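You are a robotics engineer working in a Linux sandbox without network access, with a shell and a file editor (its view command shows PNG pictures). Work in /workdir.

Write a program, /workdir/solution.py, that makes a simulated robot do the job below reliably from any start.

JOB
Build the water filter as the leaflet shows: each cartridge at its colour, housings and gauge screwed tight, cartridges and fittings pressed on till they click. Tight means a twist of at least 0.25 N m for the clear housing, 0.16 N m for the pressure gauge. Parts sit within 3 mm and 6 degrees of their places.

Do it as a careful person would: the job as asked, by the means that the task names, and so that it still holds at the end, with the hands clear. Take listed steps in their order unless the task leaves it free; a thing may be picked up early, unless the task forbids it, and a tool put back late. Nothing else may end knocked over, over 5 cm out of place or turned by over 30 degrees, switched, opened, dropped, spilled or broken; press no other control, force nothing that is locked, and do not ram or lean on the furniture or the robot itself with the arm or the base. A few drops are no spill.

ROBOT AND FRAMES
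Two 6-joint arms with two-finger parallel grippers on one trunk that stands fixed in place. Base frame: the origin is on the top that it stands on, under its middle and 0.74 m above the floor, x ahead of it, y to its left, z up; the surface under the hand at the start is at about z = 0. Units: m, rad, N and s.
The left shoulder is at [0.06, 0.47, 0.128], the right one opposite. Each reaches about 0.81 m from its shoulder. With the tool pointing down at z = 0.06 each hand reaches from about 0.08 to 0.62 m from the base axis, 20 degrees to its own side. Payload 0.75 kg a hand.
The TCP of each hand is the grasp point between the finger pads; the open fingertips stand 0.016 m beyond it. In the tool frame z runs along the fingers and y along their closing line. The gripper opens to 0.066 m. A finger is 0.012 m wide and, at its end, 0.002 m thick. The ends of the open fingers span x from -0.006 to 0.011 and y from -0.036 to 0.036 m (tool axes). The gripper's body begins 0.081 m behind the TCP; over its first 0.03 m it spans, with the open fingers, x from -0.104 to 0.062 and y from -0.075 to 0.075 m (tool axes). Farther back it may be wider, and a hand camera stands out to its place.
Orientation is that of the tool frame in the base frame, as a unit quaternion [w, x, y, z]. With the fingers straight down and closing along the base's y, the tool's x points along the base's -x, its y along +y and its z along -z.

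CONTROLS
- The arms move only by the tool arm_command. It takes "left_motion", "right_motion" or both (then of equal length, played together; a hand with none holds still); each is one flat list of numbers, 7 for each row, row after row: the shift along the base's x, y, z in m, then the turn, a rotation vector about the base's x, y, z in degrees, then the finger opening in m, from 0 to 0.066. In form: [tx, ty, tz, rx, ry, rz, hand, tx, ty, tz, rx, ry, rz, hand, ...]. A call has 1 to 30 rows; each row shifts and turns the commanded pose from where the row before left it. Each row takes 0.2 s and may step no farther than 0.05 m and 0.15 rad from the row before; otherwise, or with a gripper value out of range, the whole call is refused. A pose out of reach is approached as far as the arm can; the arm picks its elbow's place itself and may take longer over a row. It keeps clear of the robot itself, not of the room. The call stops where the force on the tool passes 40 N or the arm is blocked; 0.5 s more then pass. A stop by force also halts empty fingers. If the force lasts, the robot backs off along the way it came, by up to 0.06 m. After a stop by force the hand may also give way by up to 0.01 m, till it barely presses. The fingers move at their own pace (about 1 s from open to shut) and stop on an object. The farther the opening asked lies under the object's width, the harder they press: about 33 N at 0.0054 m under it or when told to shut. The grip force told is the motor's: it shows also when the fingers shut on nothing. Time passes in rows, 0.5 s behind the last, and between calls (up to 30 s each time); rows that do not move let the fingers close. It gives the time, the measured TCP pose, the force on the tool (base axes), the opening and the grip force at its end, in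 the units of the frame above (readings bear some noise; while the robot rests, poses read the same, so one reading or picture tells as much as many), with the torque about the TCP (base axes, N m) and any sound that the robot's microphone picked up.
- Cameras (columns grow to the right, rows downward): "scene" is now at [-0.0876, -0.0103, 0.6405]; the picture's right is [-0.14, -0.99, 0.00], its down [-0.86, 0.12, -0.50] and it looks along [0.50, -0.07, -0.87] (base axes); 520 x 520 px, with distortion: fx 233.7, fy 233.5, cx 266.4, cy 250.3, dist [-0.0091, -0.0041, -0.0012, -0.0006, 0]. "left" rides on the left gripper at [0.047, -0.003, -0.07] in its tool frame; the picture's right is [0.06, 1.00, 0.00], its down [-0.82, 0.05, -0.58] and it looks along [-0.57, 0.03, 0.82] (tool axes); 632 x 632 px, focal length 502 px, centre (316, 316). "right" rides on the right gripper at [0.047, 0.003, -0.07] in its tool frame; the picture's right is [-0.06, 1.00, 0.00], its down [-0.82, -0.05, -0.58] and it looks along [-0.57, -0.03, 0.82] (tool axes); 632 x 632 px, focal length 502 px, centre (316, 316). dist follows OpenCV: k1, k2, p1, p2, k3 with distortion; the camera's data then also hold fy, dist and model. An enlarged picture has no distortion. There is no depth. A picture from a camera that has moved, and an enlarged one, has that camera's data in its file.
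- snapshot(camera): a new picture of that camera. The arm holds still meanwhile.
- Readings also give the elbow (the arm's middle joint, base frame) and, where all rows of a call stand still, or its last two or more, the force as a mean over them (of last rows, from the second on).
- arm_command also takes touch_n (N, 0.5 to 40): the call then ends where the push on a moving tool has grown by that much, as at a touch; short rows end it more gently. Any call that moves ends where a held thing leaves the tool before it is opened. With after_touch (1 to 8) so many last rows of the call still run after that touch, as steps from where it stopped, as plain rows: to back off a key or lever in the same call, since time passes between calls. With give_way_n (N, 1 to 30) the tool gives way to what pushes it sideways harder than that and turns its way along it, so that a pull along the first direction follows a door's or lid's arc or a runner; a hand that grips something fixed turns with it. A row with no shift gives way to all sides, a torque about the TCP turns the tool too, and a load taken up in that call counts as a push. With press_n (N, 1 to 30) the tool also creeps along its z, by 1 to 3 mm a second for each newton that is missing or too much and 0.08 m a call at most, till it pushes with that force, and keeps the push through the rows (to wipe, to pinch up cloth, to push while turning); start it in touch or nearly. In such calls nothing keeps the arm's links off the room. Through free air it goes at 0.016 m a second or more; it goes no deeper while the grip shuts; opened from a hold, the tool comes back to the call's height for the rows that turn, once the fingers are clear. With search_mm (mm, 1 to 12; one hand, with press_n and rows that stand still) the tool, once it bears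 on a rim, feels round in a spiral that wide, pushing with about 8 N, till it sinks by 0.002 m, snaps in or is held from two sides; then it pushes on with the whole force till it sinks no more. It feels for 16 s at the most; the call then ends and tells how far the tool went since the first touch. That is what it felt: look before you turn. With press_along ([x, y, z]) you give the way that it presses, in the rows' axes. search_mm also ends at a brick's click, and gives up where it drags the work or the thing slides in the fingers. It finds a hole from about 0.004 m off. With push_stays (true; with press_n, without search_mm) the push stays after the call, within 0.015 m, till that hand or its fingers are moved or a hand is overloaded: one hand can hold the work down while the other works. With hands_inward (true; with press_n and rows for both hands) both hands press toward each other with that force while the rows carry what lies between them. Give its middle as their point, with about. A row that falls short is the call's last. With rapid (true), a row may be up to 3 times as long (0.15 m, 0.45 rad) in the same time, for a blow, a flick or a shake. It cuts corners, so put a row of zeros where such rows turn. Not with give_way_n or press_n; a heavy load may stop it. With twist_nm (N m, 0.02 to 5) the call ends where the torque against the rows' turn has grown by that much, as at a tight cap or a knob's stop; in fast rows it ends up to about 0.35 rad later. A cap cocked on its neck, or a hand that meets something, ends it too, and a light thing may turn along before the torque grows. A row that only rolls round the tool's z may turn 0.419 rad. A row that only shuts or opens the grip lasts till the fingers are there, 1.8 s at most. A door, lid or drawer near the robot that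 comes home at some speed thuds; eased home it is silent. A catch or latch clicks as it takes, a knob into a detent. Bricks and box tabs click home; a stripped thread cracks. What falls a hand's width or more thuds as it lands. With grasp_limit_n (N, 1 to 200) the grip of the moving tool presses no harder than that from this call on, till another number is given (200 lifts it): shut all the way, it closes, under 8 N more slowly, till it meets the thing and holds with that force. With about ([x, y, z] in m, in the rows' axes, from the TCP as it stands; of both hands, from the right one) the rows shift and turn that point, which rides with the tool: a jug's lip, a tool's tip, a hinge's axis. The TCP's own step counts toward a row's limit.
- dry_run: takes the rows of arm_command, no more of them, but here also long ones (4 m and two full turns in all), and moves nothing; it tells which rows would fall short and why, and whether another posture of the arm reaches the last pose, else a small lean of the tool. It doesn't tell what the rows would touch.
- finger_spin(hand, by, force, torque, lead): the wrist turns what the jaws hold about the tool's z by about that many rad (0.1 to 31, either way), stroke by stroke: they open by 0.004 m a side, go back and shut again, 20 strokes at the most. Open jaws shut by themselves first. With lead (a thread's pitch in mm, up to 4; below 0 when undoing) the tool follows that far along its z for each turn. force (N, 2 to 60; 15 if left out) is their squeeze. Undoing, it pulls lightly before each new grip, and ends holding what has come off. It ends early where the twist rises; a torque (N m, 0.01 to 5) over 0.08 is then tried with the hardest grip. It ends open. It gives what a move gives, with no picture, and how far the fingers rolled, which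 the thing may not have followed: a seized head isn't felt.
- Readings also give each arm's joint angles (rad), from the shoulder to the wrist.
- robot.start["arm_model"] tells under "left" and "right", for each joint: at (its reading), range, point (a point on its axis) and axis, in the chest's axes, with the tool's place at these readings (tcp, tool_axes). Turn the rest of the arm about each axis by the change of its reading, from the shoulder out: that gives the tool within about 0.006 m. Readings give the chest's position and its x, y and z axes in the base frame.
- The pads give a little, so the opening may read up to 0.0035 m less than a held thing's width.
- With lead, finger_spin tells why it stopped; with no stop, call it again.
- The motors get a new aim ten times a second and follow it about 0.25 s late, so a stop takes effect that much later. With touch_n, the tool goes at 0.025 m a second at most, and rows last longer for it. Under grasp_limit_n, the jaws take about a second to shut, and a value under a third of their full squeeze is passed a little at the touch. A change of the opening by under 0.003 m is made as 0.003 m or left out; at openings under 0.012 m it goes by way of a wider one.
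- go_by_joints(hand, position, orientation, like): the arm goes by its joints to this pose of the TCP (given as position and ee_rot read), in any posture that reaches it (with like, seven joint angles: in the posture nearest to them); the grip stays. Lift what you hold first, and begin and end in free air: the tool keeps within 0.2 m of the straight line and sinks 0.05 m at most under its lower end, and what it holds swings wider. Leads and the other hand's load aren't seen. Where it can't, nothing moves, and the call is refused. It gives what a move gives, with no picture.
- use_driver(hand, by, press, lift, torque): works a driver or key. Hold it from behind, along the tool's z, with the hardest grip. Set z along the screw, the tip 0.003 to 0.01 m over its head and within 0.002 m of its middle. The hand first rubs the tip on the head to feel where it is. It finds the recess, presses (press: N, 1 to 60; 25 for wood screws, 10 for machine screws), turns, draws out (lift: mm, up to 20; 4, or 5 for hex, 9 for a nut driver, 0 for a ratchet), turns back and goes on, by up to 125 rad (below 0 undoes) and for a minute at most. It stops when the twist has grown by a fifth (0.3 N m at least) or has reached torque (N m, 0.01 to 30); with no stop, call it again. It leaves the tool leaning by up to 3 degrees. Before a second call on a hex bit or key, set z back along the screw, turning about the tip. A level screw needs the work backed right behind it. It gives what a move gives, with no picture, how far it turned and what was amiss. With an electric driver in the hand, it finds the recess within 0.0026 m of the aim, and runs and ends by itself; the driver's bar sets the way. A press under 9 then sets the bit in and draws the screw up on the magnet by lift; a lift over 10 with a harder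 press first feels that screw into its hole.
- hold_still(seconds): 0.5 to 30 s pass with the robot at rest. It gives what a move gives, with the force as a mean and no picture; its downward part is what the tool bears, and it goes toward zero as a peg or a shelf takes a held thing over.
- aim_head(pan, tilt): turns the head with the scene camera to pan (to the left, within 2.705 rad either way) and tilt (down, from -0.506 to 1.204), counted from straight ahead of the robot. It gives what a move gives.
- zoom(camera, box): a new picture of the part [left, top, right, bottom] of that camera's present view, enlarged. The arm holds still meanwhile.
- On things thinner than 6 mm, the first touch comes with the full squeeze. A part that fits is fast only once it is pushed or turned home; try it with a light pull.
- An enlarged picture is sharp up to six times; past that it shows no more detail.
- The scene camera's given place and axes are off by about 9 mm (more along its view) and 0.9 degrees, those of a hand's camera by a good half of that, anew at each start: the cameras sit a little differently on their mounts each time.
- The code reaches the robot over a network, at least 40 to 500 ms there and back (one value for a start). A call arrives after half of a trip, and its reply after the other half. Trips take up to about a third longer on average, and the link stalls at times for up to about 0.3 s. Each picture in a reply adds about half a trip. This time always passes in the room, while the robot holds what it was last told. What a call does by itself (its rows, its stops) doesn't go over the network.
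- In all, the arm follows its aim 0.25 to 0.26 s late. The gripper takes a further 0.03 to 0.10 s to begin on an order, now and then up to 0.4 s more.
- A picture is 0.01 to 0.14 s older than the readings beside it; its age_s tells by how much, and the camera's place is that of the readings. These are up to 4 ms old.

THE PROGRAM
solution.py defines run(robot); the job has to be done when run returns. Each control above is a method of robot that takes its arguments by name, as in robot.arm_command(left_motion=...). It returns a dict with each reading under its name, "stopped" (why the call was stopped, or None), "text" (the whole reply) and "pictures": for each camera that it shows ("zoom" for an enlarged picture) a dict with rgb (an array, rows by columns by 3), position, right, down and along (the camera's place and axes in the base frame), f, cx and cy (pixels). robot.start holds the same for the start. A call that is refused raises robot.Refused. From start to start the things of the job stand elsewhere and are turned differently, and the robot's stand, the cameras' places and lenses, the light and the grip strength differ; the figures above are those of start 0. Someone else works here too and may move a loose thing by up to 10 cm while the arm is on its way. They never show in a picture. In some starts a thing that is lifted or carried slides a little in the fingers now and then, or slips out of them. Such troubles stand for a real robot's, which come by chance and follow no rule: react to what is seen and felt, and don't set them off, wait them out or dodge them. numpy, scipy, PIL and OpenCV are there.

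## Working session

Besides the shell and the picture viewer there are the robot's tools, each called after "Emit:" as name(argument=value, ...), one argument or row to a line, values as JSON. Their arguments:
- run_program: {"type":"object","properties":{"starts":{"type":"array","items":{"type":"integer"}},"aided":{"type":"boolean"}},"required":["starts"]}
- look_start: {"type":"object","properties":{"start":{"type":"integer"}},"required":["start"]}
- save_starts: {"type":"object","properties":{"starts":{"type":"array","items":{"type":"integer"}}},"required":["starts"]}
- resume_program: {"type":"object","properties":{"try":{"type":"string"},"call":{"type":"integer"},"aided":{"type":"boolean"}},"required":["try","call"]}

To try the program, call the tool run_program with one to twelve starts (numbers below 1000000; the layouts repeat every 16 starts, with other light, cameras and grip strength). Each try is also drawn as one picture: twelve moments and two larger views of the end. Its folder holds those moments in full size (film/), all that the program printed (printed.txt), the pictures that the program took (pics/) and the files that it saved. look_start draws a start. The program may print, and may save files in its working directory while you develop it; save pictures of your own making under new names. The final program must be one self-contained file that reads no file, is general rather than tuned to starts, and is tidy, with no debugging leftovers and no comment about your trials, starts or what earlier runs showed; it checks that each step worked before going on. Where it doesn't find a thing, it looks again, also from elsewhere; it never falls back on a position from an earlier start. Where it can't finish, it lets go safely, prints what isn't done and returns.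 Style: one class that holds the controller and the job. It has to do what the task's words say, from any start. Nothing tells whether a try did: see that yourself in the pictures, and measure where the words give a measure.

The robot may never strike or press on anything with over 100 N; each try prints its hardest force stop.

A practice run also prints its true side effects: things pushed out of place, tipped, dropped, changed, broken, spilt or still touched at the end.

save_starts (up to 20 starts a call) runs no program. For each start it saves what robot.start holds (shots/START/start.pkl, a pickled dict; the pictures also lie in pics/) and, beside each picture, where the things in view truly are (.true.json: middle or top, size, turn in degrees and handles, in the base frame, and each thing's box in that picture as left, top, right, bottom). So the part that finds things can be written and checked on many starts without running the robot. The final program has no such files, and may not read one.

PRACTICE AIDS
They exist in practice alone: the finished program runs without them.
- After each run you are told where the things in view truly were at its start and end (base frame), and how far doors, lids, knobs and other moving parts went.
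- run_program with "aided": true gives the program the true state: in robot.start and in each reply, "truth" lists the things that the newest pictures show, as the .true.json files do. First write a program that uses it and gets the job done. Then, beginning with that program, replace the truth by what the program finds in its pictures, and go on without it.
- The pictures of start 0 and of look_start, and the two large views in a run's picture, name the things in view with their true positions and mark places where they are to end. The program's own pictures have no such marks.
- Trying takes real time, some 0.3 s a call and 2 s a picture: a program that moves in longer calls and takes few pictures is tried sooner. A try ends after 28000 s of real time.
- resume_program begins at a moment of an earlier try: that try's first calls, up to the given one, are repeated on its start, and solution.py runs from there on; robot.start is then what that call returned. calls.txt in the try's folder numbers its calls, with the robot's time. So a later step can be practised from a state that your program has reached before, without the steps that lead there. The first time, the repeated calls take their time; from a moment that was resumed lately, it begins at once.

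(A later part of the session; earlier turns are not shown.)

View /workdir/dev/a.png

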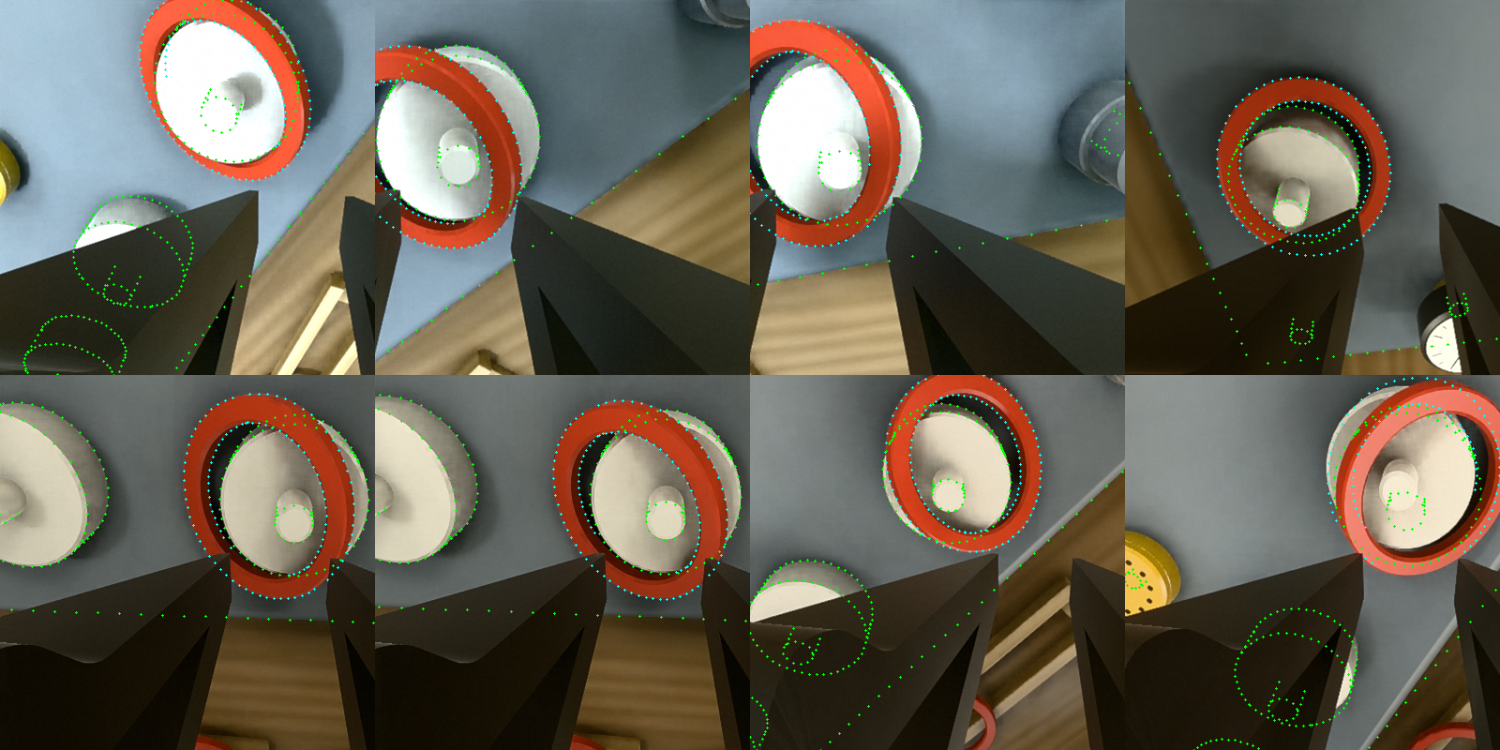

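```bash
cd /workdir && ls -la . src dev runs | head -120 && wc -l src/*.py
```

```text
.:
total 108
drwxr-xr-x  8 agent agent  4096 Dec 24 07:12 .
drwxr-xr-x 22 root  root   4096 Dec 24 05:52 ..
drwxr-xr-x  2 agent agent  4096 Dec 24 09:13 dev
drwxr-xr-x  2 agent agent  4096 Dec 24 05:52 pics
drwxr-xr-x 44 agent agent  4096 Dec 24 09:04 runs
drwxr-xr-x 18 agent agent  4096 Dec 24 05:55 shots
-rw-r--r--  1 agent agent 71772 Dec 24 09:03 solution.py
drwxr-xr-x  2 agent agent  4096 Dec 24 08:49 src
drwxr-xr-x  3 agent agent  4096 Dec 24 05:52 start0

dev:
total 28248
drwxr-xr-x 2 agent agent    4096 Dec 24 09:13 .
drwxr-xr-x 8 agent agent    4096 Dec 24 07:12 ..
-rw-r--r-- 1 agent agent 1599816 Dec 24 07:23 D17.pkl
-rw-r--r-- 1 agent agent     685 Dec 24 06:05 G.pkl
-rw-r--r-- 1 agent agent 1279316 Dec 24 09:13 a.png
-rw-r--r-- 1 agent agent 1838047 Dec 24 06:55 b.png
-rw-r--r-- 1 agent agent 2047113 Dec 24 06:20 c.png
-rw-r--r-- 1 agent agent  303701 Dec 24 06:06 c2.pkl
-rw-r--r-- 1 agent agent    1413 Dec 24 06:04 cal1.py
-rw-r--r-- 1 agent agent    1912 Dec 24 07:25 cal17.pkl
-rw-r--r-- 1 agent agent    1340 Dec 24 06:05 cal2.py
-rw-r--r-- 1 agent agent    1633 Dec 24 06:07 cal3.py
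-rw-r--r-- 1 agent agent     996 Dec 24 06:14 cal4.py
-rw-r--r-- 1 agent agent    2220 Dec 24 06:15 cal5.py
-rw-r--r-- 1 agent agent     721 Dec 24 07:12 col.py
-rw-r--r-- 1 agent agent    5655 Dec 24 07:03 core.py
-rw-r--r-- 1 agent agent    4978 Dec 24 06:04 edge.py
-rw-r--r-- 1 agent agent    4759 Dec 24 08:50 harness.py
-rw-r--r-- 1 agent agent     654 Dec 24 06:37 hyst.py
-rw-r--r-- 1 agent agent     512 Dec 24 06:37 hyst2.py
-rw-r--r-- 1 agent agent     470 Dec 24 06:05 kin.py
-rw-r--r-- 1 agent agent    1135 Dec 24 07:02 lag.py
-rw-r--r-- 1 agent agent    2719 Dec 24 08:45 lib.py
-rw-r--r-- 1 agent agent    2019 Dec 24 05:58 lib0.py
-rw-r--r-- 1 agent agent    3328 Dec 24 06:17 lib1.py
-rw-r--r-- 1 agent agent    2095 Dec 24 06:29 lib2.py
-rw-r--r-- 1 agent agent     890 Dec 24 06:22 lib3.py
-rw-r--r-- 1 agent agent 3006569 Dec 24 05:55 m0.png
-rw-r--r-- 1 agent agent 3103882 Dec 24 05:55 m1.png
-rw-r--r-- 1 agent agent    1709 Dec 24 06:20 meas.py
-rwxr-xr-x 1 agent agent     336 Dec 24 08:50 mk.sh
-rw-r--r-- 1 agent agent     457 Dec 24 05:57 mont.py
-rw-r--r-- 1 agent agent     896 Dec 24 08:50 names.py
-rw-r--r-- 1 agent agent    1201 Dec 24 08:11 o1.txt
-rw-r--r-- 1 agent agent    1283 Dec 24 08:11 o2.txt
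-rw-r--r-- 1 agent agent     914 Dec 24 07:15 t1.py
-rw-r--r-- 1 agent agent    2120 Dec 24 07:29 t10.py
-rw-r--r-- 1 agent agent    1000 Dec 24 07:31 t11.py
-rw-r--r-- 1 agent agent    1002 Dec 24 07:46 t12.py
-rw-r--r-- 1 agent agent    1135 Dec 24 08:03 t13.py
-rw-r--r-- 1 agent agent    2829 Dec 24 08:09 t14.py
-rw-r--r-- 1 agent agent     367 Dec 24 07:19 t2.py
-rw-r--r-- 1 agent agent    1416 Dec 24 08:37 t20.py
-rw-r--r-- 1 agent agent    1668 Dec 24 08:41 t21.py
-rw-r--r-- 1 agent agent     426 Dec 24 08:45 t22.py
-rw-r--r-- 1 agent agent    1272 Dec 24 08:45 t23.py
-rw-r--r-- 1 agent agent    1936 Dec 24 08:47 t24.py
-rw-r--r-- 1 agent agent    1592 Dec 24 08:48 t25.py
-rw-r--r-- 1 agent agent     511 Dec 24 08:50 t26.py
-rw-r--r-- 1 agent agent     828 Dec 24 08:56 t27.py
-rw-r--r-- 1 agent agent    1705 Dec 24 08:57 t28.py
-rw-r--r-- 1 agent agent    1391 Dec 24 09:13 t29.py
-rw-r--r-- 1 agent agent    1360 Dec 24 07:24 t3.py
-rw-r--r-- 1 agent agent     438 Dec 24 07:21 t4.py
-rw-r--r-- 1 agent agent    1738 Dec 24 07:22 t5.py
-rw-r--r-- 1 agent agent    1728 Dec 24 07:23 t6.py
-rw-r--r-- 1 agent agent    1774 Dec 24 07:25 t7.py
-rw-r--r-- 1 agent agent    2279 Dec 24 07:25 t8.py
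-rw-r--r-- 1 agent agent    2084 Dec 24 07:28 t9.py
-rw-r--r-- 1 agent agent  483560 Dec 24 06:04 t_000_left.png
-rw-r--r-- 1 agent agent  394427 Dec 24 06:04 t_000_right.png
-rw-r--r-- 1 agent agent  457684 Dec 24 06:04 t_078_right.png
-rw-r--r-- 1 agent agent  415191 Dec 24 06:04 t_081_right.png
-rw-r--r-- 1 agent agent  438537 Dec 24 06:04 t_083_right.png
-rw-r--r-- 1 agent agent  425392 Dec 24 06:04 t_086_right.png
-rw-r--r-- 1 agent agent  400968 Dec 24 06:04 t_088_right.png
-rw-r--r-- 1 agent agent  448883 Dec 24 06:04 t_091_right.png
-rw-r--r-- 1 agent agent  458680 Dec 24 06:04 t_093_right.png
-rw-r--r-- 1 agent agent  423185 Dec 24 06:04 t_095_right.png
-rw-r--r-- 1 agent agent  418125 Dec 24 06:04 t_098_right.png
-rw-r--r-- 1 agent agent  419764 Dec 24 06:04 t_100_right.png
-rw-r--r-- 1 agent agent  434450 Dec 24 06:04 t_103_right.png
-rw-r--r-- 1 agent agent  436461 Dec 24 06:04 t_105_right.png
-rw-r--r-- 1 agent agent  433425 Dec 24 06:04 t_107_right.png
-rw-r--r-- 1 agent agent  462019 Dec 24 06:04 t_109_right.png
-rw-r--r-- 1 agent agent  430070 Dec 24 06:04 t_112_right.png
-rw-r--r-- 1 agent agent  404432 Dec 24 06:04 t_114_right.png
-rw-r--r-- 1 agent agent  502719 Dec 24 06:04 t_118_left.png
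-rw-r--r-- 1 agent agent  497308 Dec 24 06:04 t_120_left.png
-rw-r--r-- 1 agent agent  449511 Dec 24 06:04 t_123_left.png
-rw-r--r-- 1 agent agent  434057 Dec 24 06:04 t_125_left.png
-rw-r--r-- 1 agent agent  452867 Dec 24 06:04 t_128_left.png
-rw-r--r-- 1 agent agent  456119 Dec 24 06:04 t_130_left.png
-rw-r--r-- 1 agent agent  504559 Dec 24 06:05 t_132_left.png
-rw-r--r-- 1 agent agent  486987 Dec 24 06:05 t_135_left.png
-rw-r--r-- 1 agent agent  470764 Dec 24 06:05 t_137_left.png
-rw-r--r-- 1 agent agent  468957 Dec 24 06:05 t_139_left.png
-rw-r--r-- 1 agent agent  488765 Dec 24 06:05 t_142_left.png
-rw-r--r-- 1 agent agent  467911 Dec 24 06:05 t_144_left.png
-rw-r--r-- 1 agent agent  471535 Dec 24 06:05 t_146_left.png
-rw-r--r-- 1 agent agent  473405 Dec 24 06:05 t_149_left.png
-rw-r--r-- 1 agent agent  501233 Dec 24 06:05 t_151_left.png
-rw-r--r-- 1 agent agent  493655 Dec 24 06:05 t_153_left.png
-rw-r--r-- 1 agent agent     684 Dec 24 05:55 tab.py
-rw-r--r-- 1 agent agent   14665 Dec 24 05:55 tab.txt
-rw-r--r-- 1 agent agent    2007 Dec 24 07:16 test.py
-rw-r--r-- 1 agent agent    1966 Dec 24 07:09 tq.py
-rw-r--r-- 1 agent agent     676 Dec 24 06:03 util.py
-rw-r--r-- 1 agent agent    1371 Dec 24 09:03 x1.py

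runs:
total 176
drwxr-xr-x 44 agent agent 4096 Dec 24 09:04 .
drwxr-xr-x  8 agent agent 4096 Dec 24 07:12 ..
drwxr-xr-x  3 agent agent 4096 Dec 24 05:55 002_start1
  227 src/a_geometry.py
  128 src/b_models.py
  233 src/c_vision.py
  112 src/d_arm.py
  243 src/e_seeing.py
  160 src/f_planning.py
  211 src/g_job.py
 1314 total
```

```bash
cd /workdir && cat src/a_geometry.py src/b_models.py
```

```text
"""Builds the three-stage water filter with both arms.

The head camera finds the base and the parts, and each arm calibrates itself against the base with its hand
camera. Every part is then looked at closely, gripped, looked at again in the fingers, mounted and checked.
"""
import itertools
from types import SimpleNamespace

import cv2
import numpy as np
from scipy.ndimage import map_coordinates, maximum_filter
from scipy.optimize import least_squares
from scipy.spatial.transform import Rotation

rad, norm = np.radians, np.linalg.norm
X, Y, Z = np.eye(3)


# ---------------------------------------------------------------- geometry (poses are 4 x 4, or stacks of them)

def turn(vector):
    return Rotation.from_rotvec(np.reshape(vector, (-1, 3))).as_matrix().reshape(np.shape(vector) + (3,))


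def about(axis, angle):
    return turn(np.multiply.outer(angle, axis))


def pose(position=(0, 0, 0), axes=np.eye(3)):
    T = np.zeros(np.broadcast_shapes(np.shape(position)[:-1], axes.shape[:-2]) + (4, 4))
    T[..., :3, :3], T[..., :3, 3], T[..., 3, 3] = axes, position, 1
    return T


def origin(T):
    return T[..., :3, 3]


def inv(T):
    return np.linalg.inv(T)


def place(T, points):
    """Points of a frame in the frame's parent."""
    return points @ np.swapaxes(T[..., :3, :3], -1, -2) + T[..., None, :3, 3]


def shifted(T, shift):
    return pose(origin(T) + shift, T[..., :3, :3])


def spun(T, angle):
    return T @ pose(axes=about(Z, angle))


def nudged(T, steps, frame=None):
    """T shifted and turned by each row of steps, in this frame or else in the parent's axes at T's origin."""
    frame, steps = pose(origin(T)) if frame is None else frame, np.asarray(steps, float)
    return frame @ pose(steps[..., :3], turn(steps[..., 3:])) @ (inv(frame) @ T)


def heading(vector):
    return np.arctan2(vector[..., 1], vector[..., 0])


def lean(T):
    return np.arccos(np.clip(T[..., 2, 2], -1, 1))


def ramp(value, low, high):
    return np.clip((value - low) / (high - low), 0, 1)


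def circle(radius, z=0.0, count=8):
    a = np.arange(count) * 2 * np.pi / count
    return np.c_[radius * np.cos(a), radius * np.sin(a), np.full(count, z)]


def grid(*axes):
    return np.stack(np.meshgrid(*axes, indexing='ij'), -1).reshape(-1, len(axes)).astype(float)


# A shape is an array of cone frustums, one a row: end a, end b, radius at a, radius at b, bore.

def lathe(*sections, at=(0, 0), bore=0):
    """Upright frustums from (z0, z1, r0[, r1]) in mm."""
    return np.array([[*at, s[0], *at, s[1], s[2], s[-1], bore] for s in sections]) / 1000


def pipe(points, radius):
    """Cylinders along a line of points in mm."""
    return np.array([[*a, *b, radius, radius, 0] for a, b in zip(points, points[1:])]) / 1000


def moved(T, shape):
    return np.c_[place(T, shape[:, :3]), place(T, shape[:, 3:6]), shape[:, 6:]]


def skin(frustum, count=10):
    """Points on the side of a frustum."""
    a, b, (ra, rb, _) = frustum.reshape(3, 3)
    out = circle(1, count=count) @ np.linalg.svd([b - a])[2][[1, 2, 0]]
    return np.linspace(a + ra * out, b + rb * out, 2 + int(norm(b - a) / 0.025)).reshape(-1, 3)


def gap_to_shape(points, shape):
    """Signed distance from each point to the shape."""
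    length = norm(shape[:, 3:6] - shape[:, :3], axis=1)
    d = points[..., None, :] - shape[:, :3]
    along = np.einsum('...ij,ij->...i', d, shape[:, 3:6] - shape[:, :3]) / length
    off = np.sqrt(np.maximum(np.einsum('...i,...i', d, d) - along ** 2, 0))
    side = off - shape[:, 6] - (shape[:, 7] - shape[:, 6]) * np.clip(along / length, 0, 1)
    side = np.maximum(side, np.where(shape[:, 8] > 0, shape[:, 8] - off, -1))
    end = np.maximum(-along, along - length)
    return (np.hypot(np.maximum(side, 0), np.maximum(end, 0)) + np.minimum(np.maximum(side, end), 0)).min(-1)


def gap_to_box(points, T, half):
    """Signed distance from each point to a box that stands on the frame T."""
    d = abs(place(inv(T), points) - half * Z) - half
    return norm(np.maximum(d, 0), axis=-1) + np.minimum(d.max(-1), 0)


# ---------------------------------------------------------------- the arms

UPPER_ARM, CRANK, FOREARM, WRIST = np.hypot(0.06, 0.3), np.arctan2(0.06, 0.3), 0.3, 0.1997
REACH = 0.599
LIMITS = rad([[-150, -95, 5, -110, 12, -166], [150, 66, 165, 110, 121, 166]])
PLAY = rad([0.11, 0.66, 0.25, 0.1, 0.12, 0.09])
WIDEST, TIP, PAD = 0.066, 0.016, 0.003


def elbow_of(arm, q):
    R = arm.stand[:3, :3] @ about(Z, arm.side * q[..., 0]) @ about(Y, q[..., 1] + CRANK)
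    return origin(arm.stand) + UPPER_ARM * R[..., 2]


def forward(arm, q):
    forearm = arm.stand[:3, :3] @ about(Z, arm.side * q[..., 0]) @ about(Y, q[..., 1] + q[..., 2])
    R = forearm @ about(Z, arm.side * q[..., 3]) @ about(Y, q[..., 4]) @ about(Z, arm.side * q[..., 5])
    return pose(elbow_of(arm, q) + FOREARM * forearm[..., 2] + WRIST * R[..., 2], R)


def wrist_of(T):
    return origin(T) - WRIST * T[..., :3, 2]


def inverse(arm, T):
    T = inv(arm.stand) @ T
    w = wrist_of(T)
    bend = np.arccos(np.clip(((w * w).sum(-1) - UPPER_ARM ** 2 - FOREARM ** 2) / (2 * UPPER_ARM * FOREARM), -1, 0.9995))
    rise = (np.arctan2(norm(w[..., :2], axis=-1), w[..., 2])
            - np.arctan2(FOREARM * np.sin(bend), UPPER_ARM + FOREARM * np.cos(bend)))
    M = np.swapaxes(about(Z, heading(w)) @ about(Y, rise + bend), -1, -2) @ T[..., :3, :3]
    return np.stack([arm.side * heading(w), rise - CRANK, bend + CRANK, arm.side * heading(M[..., 2]),
                     lean(M), arm.side * np.arctan2(M[..., 2, 1], -M[..., 2, 0])], -1)


def stretch(arm, T):
    return norm(wrist_of(T) - origin(arm.stand), axis=-1)


def reaches(arm, T):
    q = inverse(arm, T)
    return (stretch(arm, T) <= REACH) & ((q >= LIMITS[0]) & (q <= LIMITS[1])).all(-1)


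def drawn_in(arm, T):
    """The tool pose moved level toward the shoulder as far as the reach demands."""
    w = wrist_of(T) - origin(arm.stand)
    room = np.sqrt(max((REACH - 0.001) ** 2 - w[2] ** 2, 0.01))
    return shifted(T, w * [1, 1, 0] * min(room / norm(w[:2]) - 1, 0))


def joint_path(arm, q, goals, step):
    """Joint angles from q on, along straight lines of the TCP through the goals."""
    path = np.array([q])
    for goal in goals:
        q, end = path[-1], inverse(arm, goal)
        start = origin(forward(arm, q))
        count = int(np.ceil(max(norm(origin(goal) - start) / step, abs(end - q).max() / min(6 * step, 0.13), 1e-3)))
        axes = forward(arm, np.linspace(q, end, count + 1))[:, :3, :3]
        path = np.vstack([path, inverse(arm, pose(np.linspace(start, origin(goal), count + 1), axes))[1:]])
    return path


def rows_through(aims, step):
    """Rows of shifts and turns through these poses, no longer than about step, that slow down at the end."""
    legs = np.c_[np.diff(origin(aims), axis=0), Rotation.from_matrix(aims[1:, :3, :3] @ inv(aims[:-1, :3, :3])).as_rotvec()]
    counts = np.maximum(norm(legs[:, :3], axis=1) / (1.2 * step), norm(legs[:, 3:], axis=1) / min(7 * step, 0.148))
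    counts = np.ceil(counts + 1e-9).astype(int)
    rows = np.repeat(legs * [1, 1, 1, *np.degrees([1, 1, 1])] / counts[:, None], counts, 0)
    while norm(rows[-1, :3]) > 0.1 * step + 0.0005:
        rows = np.vstack([rows[:-1], np.outer([0.6, 0.4], rows[-1])])
    return rows


def tool_pose(position, yaw, tilt=0.0):
    """Fingers down, closing across yaw, their tips leaning toward yaw by tilt."""
    return pose(position, about(Z, yaw) @ about(Y, np.pi - tilt))


def backed(T, distance):
    return shifted(T, -np.asarray(distance)[..., None] * T[..., :3, 2])


def bearing(arm, position):
    return heading(position - origin(arm.stand))


def finger_points(opening, side, spacing=15):
    """Points on one finger, in the tool frame."""
    back = np.linspace(-16, 75, 1 + int(91 / spacing))
    width = np.interp(back, [-16, 0, 20, 45, 55], [7, 12, 18, 26, 20])
    faces = zip(np.interp(back, [0, 55], [0, 6]), np.interp(back, [-16, 0, 20, 40, 55], [3, 9, 19, 27, 30]))
    return np.array([[x * w + 2.5 * (b < 10), side * (500 * opening + y), -b] for b, w, face in zip(back, width, faces)
                     for x in np.linspace(-1, 1, int(45 / spacing)) for y in face]) / 1000


PALM = np.vstack([grid([-22, 0, 22], np.linspace(-76, 76, 9), [-75]), grid([-22, 22], [-76, -38, 38, 76], [-100]),
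                  grid([-35, 35], [-20, 0, 20], [-75]), grid([40, 62], [-12, 12], [-70, -95]),
                  grid([-110, -85, -60], [-30, 0, 30], [-95, -140]),
                  circle(35, -130), circle(35, -170), circle(35, -210)]) / 1000


def hand_points(opening, spacing=15):
    return np.vstack([finger_points(opening, 1, spacing), finger_points(opening, -1, spacing), PALM])


# ---------------------------------------------------------------- the parts (mm; z up from each one's foot)

YAWS = rad(np.arange(0, 360, 15))
TILTS = rad([0, 8, -8, 16, -16, 24, -24, 32, -32, 45, -45])


def model(shape, marks, rims=None, lines=np.zeros((0, 6))):
    """Marks are (colour, weight, points); rims tell which ends of each frustum show as an edge."""
    return SimpleNamespace(shape=shape, lines=lines, rims=rims or [(1, 1)] * len(shape),
                           marks=[(tint, weight, np.array(points) / 1000) for tint, weight, points in marks],
                           skin=np.vstack([np.zeros((0, 3)), *map(skin, shape)]))


def part_model(shape, marks, rims, width, grips, steepest, wall=0):
    """A part and its grasps, by grip and yaw. A grip is (height of the pads, height of the fingertips' lowest corner);
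    width is what the fingers close on, at the wall's radius if they pinch one; steepest is their tilt in mounting."""
    part = model(shape, marks, rims)
    part.round = not shape[:, [0, 1, 3, 4]].any()
    part.width, part.opening, part.steepest = width / 1000, min((width + (14 if wall else 24)) / 1000, WIDEST), rad(steepest)
    part.ranks, pads, tips, walls, part.tilts = np.array(
        [(rank, *grip, side, tilt) for rank, grip in enumerate(np.array(grips) / 1000)
         for side in sorted({wall / 1000, -wall / 1000}) for tilt in TILTS]).T
    depth = (pads - tips - 0.007 * abs(np.sin(part.tilts))) / np.cos(part.tilts)
    pinch = np.c_[0 * pads, walls, pads]
    held = backed(tool_pose(pinch, 0, part.tilts), TIP - np.clip(depth, 0.001, 0.02)) @ pose(-PAD * X)
    part.grasps = spun(np.eye(4), YAWS) @ held[:, None]
    top = -(place(inv(held), part.skin)[..., 2]).min(1)
    part.standoffs = np.maximum(top + TIP + 0.022, 0.05)
    shut, wide = hand_points(part.width, 9), hand_points(part.opening, 9)
    probes = np.vstack([shut[shut[:, 2] < -0.004], *[wide - back * Z for back in (0.0, 0.015, 0.03, 0.045)]])
    part.fits = np.array([gap_to_shape(place(grasps[:1] if part.round else grasps, probes), shape).min(1) > 0.0005
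                          for grasps in part.grasps])
    return part


def axis_points(*heights):
    return [(0, 0, z) for z in heights]


def border(x, y, z, way):
    """Points and directions round a rectangle; an edge shows to an eye on the left of its direction."""
    corners = np.array([[x, y, z], [-x, y, z], [-x, -y, z], [x, -y, z]])[::way] / 1000
    return np.array([[*a + (b - a) * t, *(b - a) / norm(b - a)] for a, b in zip(corners, np.roll(corners, -1, 0))
                     for t in np.linspace(0, 1, int(norm(b - a) / 0.008))[1:-1]])


def cartridge(tint):
    return part_model(lathe((0, 86.2, 18), (86.2, 88, 18, 16.4)),
                      [(tint, 1, axis_points(10, 25, 40, 55)), (tint, 1, circle(11, 88)), (tint, -1, circle(25, 88))],
                      [(1, 0), (1, 1)], width=36, grips=[(52, 40), (72, 60)], steepest=17)


NECK = [(x, 0, z) for x, z in [(0, 34.4), (0, 110), (2.5, 120), (7.5, 127.5), (15.5, 133), (25, 136), (36, 136.8),
                               (47, 135), (56.5, 128.5), (62, 118.5), (63, 108), (63, 98)]]
PARTS = {
    'housing': part_model(
        lathe((0, 18.5, 27.5), (18.5, 110, 26.4), (110, 124.5, 27.5), (124.5, 128, 27.5, 24)),
        [('white', 1, circle(20, 128)), ('white', -1, circle(45, 128))],
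        [(1, 1), (0, 0), (1, 0), (1, 0)], width=54, grips=[(116, 104), (92, 80)], steepest=25),
    'green cartridge': cartridge('green'),
    'black cartridge': cartridge('black'),
    'ring': part_model(
        lathe((0, 6, 28.45), bore=22.05), [('red', 1, circle(25.5, 4, 16)), ('red', -1, circle(10, 4))],
        [(1, 1)], width=6.2, grips=[(3, 1)], steepest=33, wall=25.3),
    'knob': part_model(
        lathe((0, 13, 11.5), (13, 24.5, 16.5), (24.5, 27, 16.5, 14.5)),
        [('blue', 1, circle(11, 27)), ('blue', -1, circle(26, 22))],
        [(1, 0), (1, 0), (1, 1)], width=33, grips=[(19, 10)], steepest=25),
    'wheel': part_model(
        lathe((0, 11.7, 15), (11.7, 13, 15, 13.9)), [('yellow', 1, circle(7, 13)), ('yellow', -1, circle(23, 10))],
        [(1, 0), (1, 1)], width=30, grips=[(8, 3)], steepest=17),
    'gauge': part_model(
        lathe((0, 14, 10.5), (14, 32, 20), (32, 34, 20, 17.3)), [('white', 1, circle(10, 34)), ('white', -1, circle(23, 34))],
        [(1, 0), (1, 0), (1, 1)], width=40, grips=[(24, 14)], steepest=9),
    'white cartridge': cartridge('white'),
    'elbow': part_model(
        np.vstack([lathe((0, 15, 12.5), (15, 31.7, 10.6), (31.7, 35.8, 10.6, 6.5)),
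                   pipe([(5, 0, 25), (23.8, 0, 25)], 8.6), pipe([(23.8, 0, 25), (27.8, 0, 25)], 6.8)]),
        [('grey', 1, circle(6, 34)), ('grey', 0.5, axis_points(8, 20)), ('grey', -1, circle(38, 20))],
        [(1, 1), (0, 0), (1, 1), (0, 1), (0, 1)], width=25, grips=[(11, 4)], steepest=17),
    'spout': part_model(
        np.vstack([lathe((0, 28.7, 16), (28.7, 34.4, 16, 11)), pipe(NECK, 4)]),
        [('grey', 1, circle(9, 34)), ('grey', -1, circle(26, 30))],
        [(1, 0), (1, 1)] + [(0, 0)] * 10 + [(0, 1)], width=8, grips=[(88, 72), (60, 48)], steepest=9),
}

PLATE = np.array([0.07, 0.19, 0.0165])
SOCKETS = [(20, 82), (20, 0), (20, -82)]
STUDS = {'gauge': (-38, 152, 4.1, 44.8), 'elbow': (35, 158, 4.7, 45.5), 'wheel': (-46, 0, 3, 39.3),
         'knob': (-38, -152, 3.9, 45.5), 'spout': (35, -158, 5.8, 45.7)}
BASE = model(
    np.vstack([lathe((33, 52, 21.7), (52, 53, 21.7, 20.9), (53, 68.2, 5), at=at) for at in SOCKETS]
              + [lathe((33, top, radius), at=(x, y)) for x, y, radius, top in STUDS.values()]),
    [('white', 1, [(x, y + d, 53) for x, y in SOCKETS for d in (-13, 13)]),
     ('grey', 2, grid([-55, 0, 55], [-175, -120, -41, 41, 120, 175], [33])),
     ('grey', -1, [*grid([-100, 110], [-150, -50, 50, 150], [0]), *grid([-30, 30], [-225, 225], [0])])],
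    rims=[(1, 0), (1, 0), (0, 1)] * 3 + [(0, 1)] * 5,
    lines=np.vstack([border(69.1, 189.1, 30.5, 1), border(69.4, 189.5, 1.9, -1)]))

# The leaflet, from the right end of its lower edge, leans back against the window sill.
LEAFLET_WIDTH, LEAFLET_SLOPE, SILL = 0.42, 0.72, 0.17
LEAFLET = model(np.zeros((0, 9)), [('grey', 2, grid([4, 12], np.arange(15, 380, 20), [4])),
                                   ('wood', 2, grid([-5, -12], np.arange(15, 380, 20), [0])),
                                   ('grey', 1, grid(np.arange(20, 160, 20), [6, 14], [0])),
                                   ('wood', 1, grid(np.arange(20, 160, 20), [-6, -14], [0]))])


def seat(kind, at, home, entry, yaw=0):
    """A place on the base: the height of the part's foot when it is home, and when it first meets its guide."""
    return SimpleNamespace(kind=kind, T=spun(pose(np.array([*at[:2], home]) / 1000), rad(yaw)), entry=(entry - home) / 1000)


STEPS = ([seat(kind, STUDS[kind], 33, STUDS[kind][3]) for kind in ('gauge', 'knob', 'wheel')]
         + [seat('elbow', STUDS['elbow'], 33, STUDS['elbow'][3], yaw=90)]
         + [seat('ring', at, 33, 53) for at in SOCKETS]
         + [seat(colour + ' cartridge', at, 53, 68.2) for colour, at in zip(('white', 'black', 'green'), SOCKETS)]
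         + [seat('housing', SOCKETS[i], 39, 141) for i in (1, 0, 2)]
         + [seat('spout', STUDS['spout'], 33, STUDS['spout'][3], yaw=-90)])
THREADS = {'gauge': SimpleNamespace(lead=1.5, torque=0.2, travel=0.0045, tips=[0.014]),
           'housing': SimpleNamespace(lead=2, torque=0.31, travel=0.008, tips=[0.104, 0.09, 0.078, 0.066])}

MAST = pipe([(0, 0, 0), (0, 0, 60), (-30, 0, 260), (-80, 0, 600)], 42)
TURRET = lathe((-128, -108, 110), (-108, 45, 70))
REST_HEIGHT, CHAMFER = 0.012, 0.001
HOVER = 0.016
RELAY_COST = 3
```

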